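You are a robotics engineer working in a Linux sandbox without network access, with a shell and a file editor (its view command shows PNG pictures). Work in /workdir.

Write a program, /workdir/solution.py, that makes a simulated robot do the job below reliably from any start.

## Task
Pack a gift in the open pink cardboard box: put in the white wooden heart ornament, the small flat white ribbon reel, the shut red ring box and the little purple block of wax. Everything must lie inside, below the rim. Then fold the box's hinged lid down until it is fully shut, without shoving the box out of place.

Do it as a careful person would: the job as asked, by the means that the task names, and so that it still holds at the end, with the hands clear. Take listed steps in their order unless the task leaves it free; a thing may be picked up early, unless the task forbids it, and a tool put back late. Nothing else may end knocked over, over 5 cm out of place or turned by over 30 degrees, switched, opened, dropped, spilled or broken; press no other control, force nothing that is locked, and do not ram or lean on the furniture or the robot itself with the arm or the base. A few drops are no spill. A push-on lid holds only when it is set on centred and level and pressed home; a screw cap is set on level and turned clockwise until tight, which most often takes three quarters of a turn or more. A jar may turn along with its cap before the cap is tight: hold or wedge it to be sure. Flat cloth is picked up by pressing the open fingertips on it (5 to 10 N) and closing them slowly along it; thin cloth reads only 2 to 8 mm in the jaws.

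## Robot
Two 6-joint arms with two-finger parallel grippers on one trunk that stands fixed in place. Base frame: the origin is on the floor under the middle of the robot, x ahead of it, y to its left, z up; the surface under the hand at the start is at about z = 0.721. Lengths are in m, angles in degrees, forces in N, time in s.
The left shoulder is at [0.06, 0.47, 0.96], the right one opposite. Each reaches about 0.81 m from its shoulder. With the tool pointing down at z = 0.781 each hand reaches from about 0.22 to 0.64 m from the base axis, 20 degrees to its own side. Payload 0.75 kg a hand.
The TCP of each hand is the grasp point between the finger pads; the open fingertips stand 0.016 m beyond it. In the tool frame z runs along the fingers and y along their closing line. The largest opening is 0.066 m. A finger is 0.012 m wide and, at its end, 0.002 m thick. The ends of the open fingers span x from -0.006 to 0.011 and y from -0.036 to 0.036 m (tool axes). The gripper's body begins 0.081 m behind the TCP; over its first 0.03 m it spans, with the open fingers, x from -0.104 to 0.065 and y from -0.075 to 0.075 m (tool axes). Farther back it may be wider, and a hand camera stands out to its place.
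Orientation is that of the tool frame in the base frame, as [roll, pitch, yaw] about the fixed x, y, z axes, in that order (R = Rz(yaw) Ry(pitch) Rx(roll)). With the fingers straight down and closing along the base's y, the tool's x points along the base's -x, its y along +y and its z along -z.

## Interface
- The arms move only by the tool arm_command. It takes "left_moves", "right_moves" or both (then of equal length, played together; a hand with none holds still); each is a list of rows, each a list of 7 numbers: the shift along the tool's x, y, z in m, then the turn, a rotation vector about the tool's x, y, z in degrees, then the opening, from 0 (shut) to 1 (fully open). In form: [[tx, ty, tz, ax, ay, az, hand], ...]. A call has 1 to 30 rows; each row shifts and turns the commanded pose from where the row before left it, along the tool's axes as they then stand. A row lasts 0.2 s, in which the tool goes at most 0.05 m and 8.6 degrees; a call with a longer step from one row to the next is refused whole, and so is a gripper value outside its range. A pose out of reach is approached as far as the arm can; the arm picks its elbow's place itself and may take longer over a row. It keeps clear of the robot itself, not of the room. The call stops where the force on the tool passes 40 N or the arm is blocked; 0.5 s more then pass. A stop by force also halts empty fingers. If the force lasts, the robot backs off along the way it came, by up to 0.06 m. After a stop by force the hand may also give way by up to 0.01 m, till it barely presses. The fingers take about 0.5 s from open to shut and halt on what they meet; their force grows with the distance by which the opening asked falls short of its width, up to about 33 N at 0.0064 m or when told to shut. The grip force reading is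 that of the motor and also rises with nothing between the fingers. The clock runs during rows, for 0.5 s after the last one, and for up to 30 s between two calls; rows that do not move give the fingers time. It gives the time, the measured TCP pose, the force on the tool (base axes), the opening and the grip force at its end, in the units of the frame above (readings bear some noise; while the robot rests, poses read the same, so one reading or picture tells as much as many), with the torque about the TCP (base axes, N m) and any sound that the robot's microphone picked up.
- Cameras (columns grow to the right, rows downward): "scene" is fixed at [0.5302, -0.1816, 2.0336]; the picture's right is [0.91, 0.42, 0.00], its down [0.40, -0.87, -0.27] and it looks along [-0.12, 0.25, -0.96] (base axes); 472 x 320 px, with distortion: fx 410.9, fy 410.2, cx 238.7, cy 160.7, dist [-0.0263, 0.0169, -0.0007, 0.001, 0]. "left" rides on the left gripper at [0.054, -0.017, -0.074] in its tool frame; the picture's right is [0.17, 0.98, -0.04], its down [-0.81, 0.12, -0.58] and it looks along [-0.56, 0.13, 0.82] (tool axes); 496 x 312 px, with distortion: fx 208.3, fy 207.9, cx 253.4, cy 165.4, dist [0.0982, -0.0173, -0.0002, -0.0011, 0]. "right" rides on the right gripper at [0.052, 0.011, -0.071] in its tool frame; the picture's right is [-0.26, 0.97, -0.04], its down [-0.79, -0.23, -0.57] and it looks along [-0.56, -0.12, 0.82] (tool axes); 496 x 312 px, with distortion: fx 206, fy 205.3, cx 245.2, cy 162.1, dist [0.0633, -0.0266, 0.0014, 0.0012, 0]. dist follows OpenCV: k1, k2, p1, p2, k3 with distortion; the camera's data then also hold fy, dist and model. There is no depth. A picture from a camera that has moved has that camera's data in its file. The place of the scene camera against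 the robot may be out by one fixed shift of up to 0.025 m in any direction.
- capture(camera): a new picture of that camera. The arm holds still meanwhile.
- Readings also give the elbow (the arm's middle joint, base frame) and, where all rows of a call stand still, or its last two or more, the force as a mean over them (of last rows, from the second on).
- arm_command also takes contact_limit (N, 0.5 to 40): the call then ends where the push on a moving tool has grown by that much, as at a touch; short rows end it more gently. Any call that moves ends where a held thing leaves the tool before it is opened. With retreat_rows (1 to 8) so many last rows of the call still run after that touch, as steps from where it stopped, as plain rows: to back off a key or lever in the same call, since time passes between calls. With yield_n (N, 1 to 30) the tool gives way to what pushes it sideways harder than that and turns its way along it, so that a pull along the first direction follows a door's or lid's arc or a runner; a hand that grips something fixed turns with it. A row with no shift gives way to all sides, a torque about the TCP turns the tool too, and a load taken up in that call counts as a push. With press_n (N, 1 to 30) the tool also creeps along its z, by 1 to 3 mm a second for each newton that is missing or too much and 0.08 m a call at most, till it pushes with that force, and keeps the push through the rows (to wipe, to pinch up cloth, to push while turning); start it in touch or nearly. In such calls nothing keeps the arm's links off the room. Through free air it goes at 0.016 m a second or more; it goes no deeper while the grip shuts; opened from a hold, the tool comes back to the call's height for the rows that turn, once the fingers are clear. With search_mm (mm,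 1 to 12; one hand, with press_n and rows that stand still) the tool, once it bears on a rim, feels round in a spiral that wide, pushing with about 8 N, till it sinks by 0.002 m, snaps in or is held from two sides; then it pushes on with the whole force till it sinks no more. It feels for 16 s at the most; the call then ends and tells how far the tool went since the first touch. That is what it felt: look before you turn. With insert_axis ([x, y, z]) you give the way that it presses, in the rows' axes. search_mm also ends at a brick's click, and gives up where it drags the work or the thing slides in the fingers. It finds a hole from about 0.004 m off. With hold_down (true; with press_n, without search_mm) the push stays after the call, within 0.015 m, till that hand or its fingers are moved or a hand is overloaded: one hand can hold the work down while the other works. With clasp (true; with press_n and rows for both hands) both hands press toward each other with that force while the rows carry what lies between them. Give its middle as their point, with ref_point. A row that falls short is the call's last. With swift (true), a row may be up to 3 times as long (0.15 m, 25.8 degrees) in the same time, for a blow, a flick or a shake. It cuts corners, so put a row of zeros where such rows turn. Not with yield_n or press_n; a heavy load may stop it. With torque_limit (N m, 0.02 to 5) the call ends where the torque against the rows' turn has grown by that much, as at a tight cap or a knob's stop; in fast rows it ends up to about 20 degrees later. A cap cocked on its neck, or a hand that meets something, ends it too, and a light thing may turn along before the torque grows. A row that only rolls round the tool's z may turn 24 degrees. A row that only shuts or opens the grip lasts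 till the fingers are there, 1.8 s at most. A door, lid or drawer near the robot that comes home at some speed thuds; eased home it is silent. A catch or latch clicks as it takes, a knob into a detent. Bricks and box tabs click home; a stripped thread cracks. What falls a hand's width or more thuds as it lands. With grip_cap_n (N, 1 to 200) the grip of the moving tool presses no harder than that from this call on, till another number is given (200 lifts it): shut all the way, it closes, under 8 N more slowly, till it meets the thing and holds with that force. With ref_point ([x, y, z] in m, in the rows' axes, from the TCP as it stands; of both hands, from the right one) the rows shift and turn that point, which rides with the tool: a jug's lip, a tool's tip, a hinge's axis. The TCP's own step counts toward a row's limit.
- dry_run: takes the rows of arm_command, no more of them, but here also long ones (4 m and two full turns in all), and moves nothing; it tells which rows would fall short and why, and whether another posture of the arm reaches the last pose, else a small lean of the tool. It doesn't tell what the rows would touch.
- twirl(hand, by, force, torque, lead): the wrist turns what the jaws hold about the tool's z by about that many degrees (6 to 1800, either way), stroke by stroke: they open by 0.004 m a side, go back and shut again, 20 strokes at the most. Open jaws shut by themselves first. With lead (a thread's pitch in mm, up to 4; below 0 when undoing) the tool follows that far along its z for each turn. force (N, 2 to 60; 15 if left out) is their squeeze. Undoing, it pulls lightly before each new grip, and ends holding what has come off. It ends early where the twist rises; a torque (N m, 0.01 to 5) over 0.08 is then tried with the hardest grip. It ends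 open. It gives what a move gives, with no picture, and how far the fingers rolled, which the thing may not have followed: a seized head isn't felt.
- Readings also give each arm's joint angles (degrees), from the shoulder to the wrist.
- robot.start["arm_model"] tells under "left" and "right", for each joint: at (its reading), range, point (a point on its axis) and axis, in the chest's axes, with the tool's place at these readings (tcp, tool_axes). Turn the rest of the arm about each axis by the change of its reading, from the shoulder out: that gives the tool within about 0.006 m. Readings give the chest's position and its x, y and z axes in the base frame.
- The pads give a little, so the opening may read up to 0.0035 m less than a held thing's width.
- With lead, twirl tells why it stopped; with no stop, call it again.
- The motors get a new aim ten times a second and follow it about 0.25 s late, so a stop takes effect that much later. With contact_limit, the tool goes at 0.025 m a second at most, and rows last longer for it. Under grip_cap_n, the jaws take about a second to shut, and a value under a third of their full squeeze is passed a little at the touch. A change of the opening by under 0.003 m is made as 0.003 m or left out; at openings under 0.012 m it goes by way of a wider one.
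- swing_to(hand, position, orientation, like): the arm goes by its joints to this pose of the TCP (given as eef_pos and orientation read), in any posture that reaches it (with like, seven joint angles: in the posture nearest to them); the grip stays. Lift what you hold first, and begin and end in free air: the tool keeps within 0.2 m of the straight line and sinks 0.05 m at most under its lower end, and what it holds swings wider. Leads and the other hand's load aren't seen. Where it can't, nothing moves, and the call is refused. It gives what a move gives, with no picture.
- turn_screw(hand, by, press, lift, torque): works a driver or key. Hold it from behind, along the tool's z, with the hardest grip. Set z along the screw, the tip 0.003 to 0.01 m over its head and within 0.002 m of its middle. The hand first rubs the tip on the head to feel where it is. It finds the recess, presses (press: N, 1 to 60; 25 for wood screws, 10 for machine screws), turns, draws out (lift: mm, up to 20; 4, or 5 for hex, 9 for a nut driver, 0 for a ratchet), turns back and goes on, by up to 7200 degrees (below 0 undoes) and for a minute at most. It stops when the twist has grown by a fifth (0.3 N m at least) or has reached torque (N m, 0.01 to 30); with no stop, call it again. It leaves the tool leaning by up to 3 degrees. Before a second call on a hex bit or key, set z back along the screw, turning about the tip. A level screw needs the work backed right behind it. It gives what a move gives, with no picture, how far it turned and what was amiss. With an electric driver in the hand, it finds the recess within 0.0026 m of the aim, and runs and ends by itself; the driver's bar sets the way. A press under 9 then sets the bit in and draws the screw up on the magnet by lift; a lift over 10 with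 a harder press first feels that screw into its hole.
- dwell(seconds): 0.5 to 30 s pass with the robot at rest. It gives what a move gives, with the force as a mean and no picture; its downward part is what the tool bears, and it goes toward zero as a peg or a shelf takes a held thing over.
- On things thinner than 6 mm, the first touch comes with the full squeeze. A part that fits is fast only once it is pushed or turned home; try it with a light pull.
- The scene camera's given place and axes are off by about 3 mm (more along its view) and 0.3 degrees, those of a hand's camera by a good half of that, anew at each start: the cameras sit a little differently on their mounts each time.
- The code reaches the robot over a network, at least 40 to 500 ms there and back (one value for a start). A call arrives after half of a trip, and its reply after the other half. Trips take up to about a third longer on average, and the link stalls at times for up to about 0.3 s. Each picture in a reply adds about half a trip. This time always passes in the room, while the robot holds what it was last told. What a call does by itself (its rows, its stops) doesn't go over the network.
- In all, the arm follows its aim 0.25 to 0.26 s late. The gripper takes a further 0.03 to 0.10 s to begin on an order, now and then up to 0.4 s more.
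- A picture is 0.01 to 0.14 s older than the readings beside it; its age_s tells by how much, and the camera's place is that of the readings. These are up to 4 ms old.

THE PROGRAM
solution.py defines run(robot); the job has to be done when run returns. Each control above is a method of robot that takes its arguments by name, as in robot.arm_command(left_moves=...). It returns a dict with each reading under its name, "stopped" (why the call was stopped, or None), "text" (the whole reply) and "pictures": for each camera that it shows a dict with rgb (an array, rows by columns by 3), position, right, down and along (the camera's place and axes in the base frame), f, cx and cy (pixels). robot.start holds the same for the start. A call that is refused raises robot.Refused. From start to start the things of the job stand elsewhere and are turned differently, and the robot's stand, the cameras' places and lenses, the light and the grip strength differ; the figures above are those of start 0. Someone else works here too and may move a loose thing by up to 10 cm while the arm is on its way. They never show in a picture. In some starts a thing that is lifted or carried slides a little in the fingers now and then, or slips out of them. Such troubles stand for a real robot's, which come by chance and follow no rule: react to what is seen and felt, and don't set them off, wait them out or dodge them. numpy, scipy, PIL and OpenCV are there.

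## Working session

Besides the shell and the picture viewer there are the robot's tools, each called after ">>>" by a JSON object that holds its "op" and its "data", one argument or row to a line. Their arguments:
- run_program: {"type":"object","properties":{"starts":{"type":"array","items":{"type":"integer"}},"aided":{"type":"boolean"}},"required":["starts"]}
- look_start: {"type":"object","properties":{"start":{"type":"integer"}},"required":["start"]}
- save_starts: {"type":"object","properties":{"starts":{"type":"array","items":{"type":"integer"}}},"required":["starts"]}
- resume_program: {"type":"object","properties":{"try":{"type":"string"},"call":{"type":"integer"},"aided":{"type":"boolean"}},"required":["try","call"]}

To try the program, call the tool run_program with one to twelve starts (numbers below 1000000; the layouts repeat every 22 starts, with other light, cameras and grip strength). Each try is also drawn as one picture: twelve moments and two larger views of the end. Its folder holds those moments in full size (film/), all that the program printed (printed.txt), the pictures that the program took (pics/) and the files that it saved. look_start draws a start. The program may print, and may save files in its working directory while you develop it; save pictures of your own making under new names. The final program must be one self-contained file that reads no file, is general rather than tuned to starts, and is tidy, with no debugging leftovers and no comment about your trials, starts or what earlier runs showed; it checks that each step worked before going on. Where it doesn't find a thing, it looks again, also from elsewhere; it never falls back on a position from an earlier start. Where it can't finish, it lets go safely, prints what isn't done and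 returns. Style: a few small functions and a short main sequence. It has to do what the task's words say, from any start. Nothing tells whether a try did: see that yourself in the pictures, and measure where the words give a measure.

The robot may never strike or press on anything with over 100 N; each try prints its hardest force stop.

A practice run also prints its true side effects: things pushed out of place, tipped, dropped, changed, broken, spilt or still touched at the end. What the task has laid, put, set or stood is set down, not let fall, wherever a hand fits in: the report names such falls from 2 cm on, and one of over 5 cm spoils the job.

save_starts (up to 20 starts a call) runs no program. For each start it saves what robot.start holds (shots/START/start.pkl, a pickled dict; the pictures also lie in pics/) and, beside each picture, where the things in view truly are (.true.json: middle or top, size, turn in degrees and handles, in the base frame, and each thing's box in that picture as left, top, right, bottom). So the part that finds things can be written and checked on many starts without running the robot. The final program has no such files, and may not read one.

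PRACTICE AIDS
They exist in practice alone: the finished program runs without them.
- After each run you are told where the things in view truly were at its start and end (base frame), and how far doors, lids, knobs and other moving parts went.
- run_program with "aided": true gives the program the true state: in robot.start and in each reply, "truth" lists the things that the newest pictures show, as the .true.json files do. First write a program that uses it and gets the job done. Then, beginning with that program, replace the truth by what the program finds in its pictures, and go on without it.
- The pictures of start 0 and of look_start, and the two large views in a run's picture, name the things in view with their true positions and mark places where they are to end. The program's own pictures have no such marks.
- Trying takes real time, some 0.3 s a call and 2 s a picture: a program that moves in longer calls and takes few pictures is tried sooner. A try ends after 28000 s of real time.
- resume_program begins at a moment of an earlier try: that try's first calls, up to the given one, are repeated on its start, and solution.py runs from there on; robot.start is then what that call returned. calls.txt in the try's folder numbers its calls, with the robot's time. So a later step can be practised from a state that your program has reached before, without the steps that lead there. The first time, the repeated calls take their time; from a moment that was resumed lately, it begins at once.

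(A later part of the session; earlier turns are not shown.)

>>> {"op": "resume_program", "data": {
  "try": "054_start70010",
  "call": 42,
  "aided": true
}}

```text
start 70010: the program ran to its end; ended at 127 s after 4 calls; force stops 0; side effects: wood heart is still touched; picture: runs/055_start70010/film.png
truly, at the start (base frame, m): heart ornament middle [0.696, -0.197, 0.768], turned -151.0 degrees; shoe box middle [0.606, 0.147, 0.774], turned 164.0 degrees; ribbon reel middle [0.41, 0.03, 0.734], turned 61.0 degrees; ring box middle [0.434, -0.058, 0.737], turned 177.0 degrees; wax melt middle [0.592, -0.168, 0.734], turned 46.0 degrees; shoe box lid middle [0.56, -0.013, 0.973], turned to 97.7 degrees (shut 0.0, open 105.0)
truly, at the end (base frame, m): heart ornament middle [0.697, -0.198, 0.768], turned -151.0 degrees; shoe box middle [0.606, 0.147, 0.774], turned 164.0 degrees; ribbon reel middle [0.41, 0.03, 0.734], turned 61.0 degrees; ring box middle [0.434, -0.058, 0.737], turned 177.0 degrees; wax melt middle [0.592, -0.168, 0.734], turned 46.0 degrees; shoe box lid middle [0.56, -0.013, 0.973], turned to 97.7 degrees (shut 0.0, open 105.0); label printer lid middle [0.806, -0.215, 0.796], turned to -0.0 degrees (shut 0.0, open 105.0); label printer middle [0.824, -0.234, 0.758], turned 43.0 degrees; punch ram middle [0.756, -0.345, 0.815], slid to -0.0 (shut 0.0, open 0.016); leather punch press middle [0.782, -0.372, 0.787], turned 43.0 degrees; counting money box lid middle [0.898, -0.101, 0.811], turned to -0.0 degrees (shut 0.0, open 105.0); counting money box middle [0.898, -0.101, 0.767], turned 65.0 degrees; punch lever middle [0.789, -0.38, 0.924], turned to -0.0 degrees (shut 0.0, open 35.0); coin middle [0.934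, -0.208, 0.728], turned 19.0 degrees; coin middle [0.967, -0.205, 0.728], turned -166.0 degrees; ring box lid middle [0.434, -0.058, 0.758], turned to -0.0 degrees (shut 0.0, open 105.0)
truly, parts that move: shoe box lid turns from 0 (shut) to 105 (open) degrees: 97.7 at the start, 97.7 to 97.7 on the way, 97.7 at the end; ring box lid turns from 0 (shut) to 105 (open) degrees: -0 at the start, -0 to -0 on the way, -0 at the end; counting money box lid turns from 0 (shut) to 105 (open) degrees: -0 at the start, -0 to -0 on the way, -0 at the end; punch lever turns from 0 (shut) to 35 (open) degrees: -0 at the start, -0 to -0 on the way, -0 at the end; punch ram slides from 0 (shut) to 16 (open) mm: -0 at the start, -0 to -0 on the way, -0 at the end; label printer lid turns from 0 (shut) to 105 (open) degrees: -0 at the start, -0 to -0 on the way, -0 at the end
stopped: None []
[0.6887, -0.1974, 0.7856] [-176.9, 40.1, -146.1] 0.0173 23.0 [22.2, 58.2, 0.0, 57.3, 10.5, 24.9, -18.6]
[([0.697, -0.198, 0.768], 1)]
[([0.697, -0.198, 0.768], 1)]
[([0.697, -0.198, 0.768], 1)]
[([0.697, -0.198, 0.768], 1)]
```

>>> {"op": "resume_program", "data": {
  "try": "054_start70010",
  "call": 43,
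  "aided": true
}}

```text
start 70010: the program ran to its end; ended at 130 s after 4 calls; force stops 0; side effects: wood heart is still touched; picture: runs/056_start70010/film.png
truly, at the start (base frame, m): heart ornament middle [0.696, -0.197, 0.768], turned -151.0 degrees; shoe box middle [0.606, 0.147, 0.774], turned 164.0 degrees; ribbon reel middle [0.41, 0.03, 0.734], turned 61.0 degrees; ring box middle [0.434, -0.058, 0.737], turned 177.0 degrees; wax melt middle [0.592, -0.168, 0.734], turned 46.0 degrees; shoe box lid middle [0.56, -0.013, 0.973], turned to 97.7 degrees (shut 0.0, open 105.0)
truly, at the end (base frame, m): heart ornament middle [0.694, -0.198, 0.893], turned -152.0 degrees; shoe box middle [0.606, 0.147, 0.774], turned 164.0 degrees; ribbon reel middle [0.41, 0.03, 0.734], turned 61.0 degrees; ring box middle [0.434, -0.058, 0.737], turned 177.0 degrees; wax melt middle [0.592, -0.168, 0.734], turned 46.0 degrees; shoe box lid middle [0.56, -0.013, 0.973], turned to 97.7 degrees (shut 0.0, open 105.0); label printer lid middle [0.806, -0.215, 0.796], turned to -0.0 degrees (shut 0.0, open 105.0); punch ram middle [0.756, -0.345, 0.815], slid to -0.0 (shut 0.0, open 0.016); punch lever middle [0.789, -0.38, 0.924], turned to -0.0 degrees (shut 0.0, open 35.0); label printer middle [0.824, -0.234, 0.758], turned 43.0 degrees; leather punch press middle [0.782, -0.372, 0.787], turned 43.0 degrees; counting money box lid middle [0.898, -0.101, 0.811], turned to -0.0 degrees (shut 0.0, open 105.0); counting money box middle [0.898, -0.101, 0.767], turned 65.0 degrees; ring box lid middle [0.434, -0.058, 0.758], turned to -0.0 degrees (shut 0.0, open 105.0); coin middle [0.98, -0.179, 0.728], turned 118.0 degrees; coin middle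 [0.993, -0.227, 0.728], turned 9.0 degrees
truly, parts that move: shoe box lid turns from 0 (shut) to 105 (open) degrees: 97.7 at the start, 97.7 to 97.7 on the way, 97.7 at the end; label printer lid turns from 0 (shut) to 105 (open) degrees: -0 at the start, -0 to -0 on the way, -0 at the end; punch ram slides from 0 (shut) to 16 (open) mm: -0 at the start, -0 to -0 on the way, -0 at the end; counting money box lid turns from 0 (shut) to 105 (open) degrees: -0 at the start, -0 to -0 on the way, -0 at the end; punch lever turns from 0 (shut) to 35 (open) degrees: -0 at the start, -0 to -0 on the way, -0 at the end; ring box lid turns from 0 (shut) to 105 (open) degrees: -0 at the start, -0 to -0 on the way, -0 at the end
stopped: None []
[0.6865, -0.1982, 0.9106] [-176.4, 39.3, -146.9] 0.017 22.7 [22.6, 47.5, 0.0, 52.8, 4.7, 40.5, -11.8]
[([0.694, -0.198, 0.893], 1)]
[([0.694, -0.198, 0.893], 1)]
[([0.694, -0.198, 0.893], 1)]
[([0.694, -0.198, 0.893], 1)]
```

```bash
cd /workdir; cp /tmp/final_v3.py solution.py; python3 - <<'E'
import glob,cv2,numpy as np
rows=[]
for d in sorted(glob.glob('runs/05[56]_start70010')):
    P=sorted(glob.glob(d+'/pics/*.png'))[-4:-1]
    rows.append(np.hstack([cv2.resize(cv2.imread(p),(480,312)) for p in P]))
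cv2.imwrite('view/b.png',np.vstack(rows))
E
```

```text
(no output)
```

View /workdir/view/b.png

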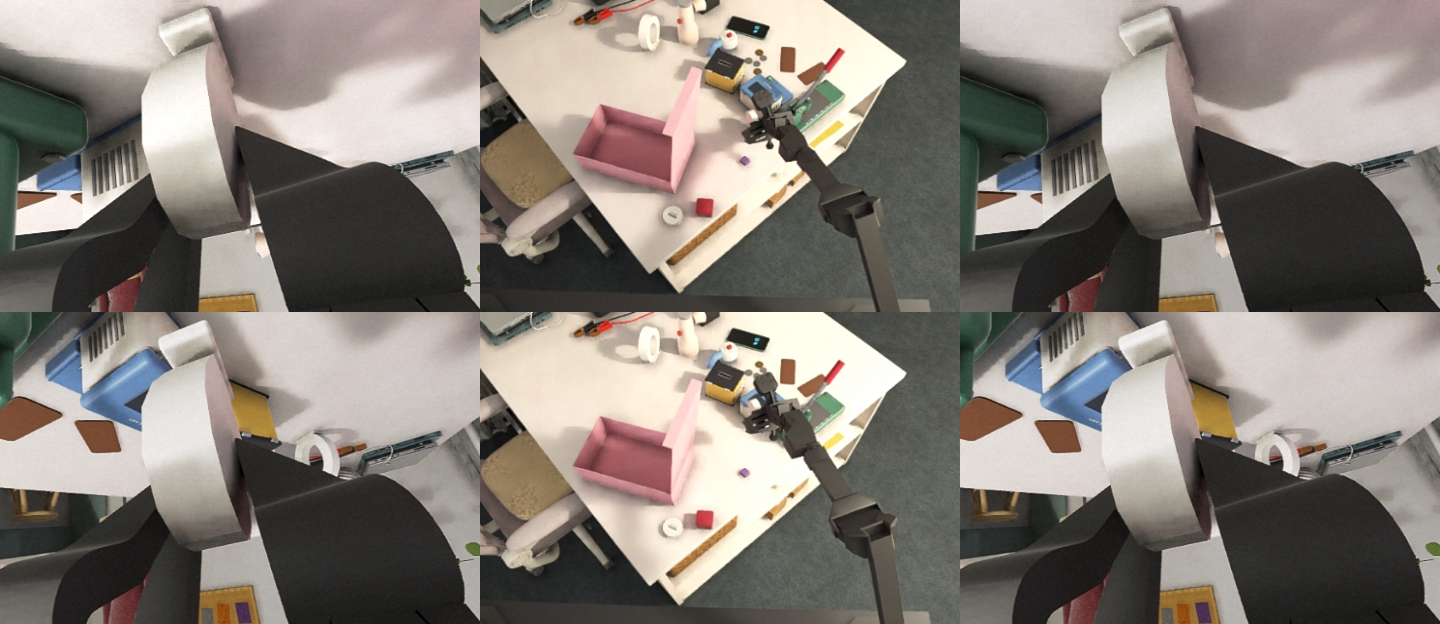

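```bash
cd /workdir; md5sum solution.py runs/054_start70001/solution.py runs/048_start440/solution.py; grep -nE "DEBUG|truth|pickle|open\(|sleep|start [0-9]|trial run|earlier" solution.py; grep -n "print(" solution.py; wc -l solution.py; for d in runs/04[89]_* runs/050_* runs/054_*; do [ -s $d/printed.txt ] && echo "${d##*start}: $(sort $d/printed.txt | uniq -c | tr -s ' ' | tr '\n' ';')"; done
```

```text
349226ddf6fc85c298013df2ca4b24ac  solution.py
349226ddf6fc85c298013df2ca4b24ac  runs/054_start70001/solution.py
349226ddf6fc85c298013df2ca4b24ac  runs/048_start440/solution.py
1685:            print("Trouble:", trouble)
1694:        print("Not done: the lid is open, and these are not known to be packed:", ", ".join(unpacked(crew.world)) or "none")
1696:        print("Not done: the gifts are packed, but the lid is not fully shut")
1697 solution.py
442:  1 Trouble: the ring box is not where it was;
448:  1 Trouble: the ring box slipped out of the fingers;
449:  3 Trouble: the reel is not where it was;
452:  1 Trouble: the ring box is not where it was;
453:  1 Trouble: the reel is not where it was; 3 Trouble: the reel slipped out of the fingers;
458:  1 Trouble: the box has moved;
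459:  1 Trouble: the ring box is not where it was;
461:  1 Trouble: the box has moved;
70006:  1 Trouble: the box has moved;
70008:  1 Trouble: the reel is not where it was;
70010:  1 Not done: the lid is open, and these are not known to be packed: heart; 12 Trouble: not packed: heart; 1 Trouble: the heart slipped out of the fingers; 1 Trouble: the ring box is not where it was;
```

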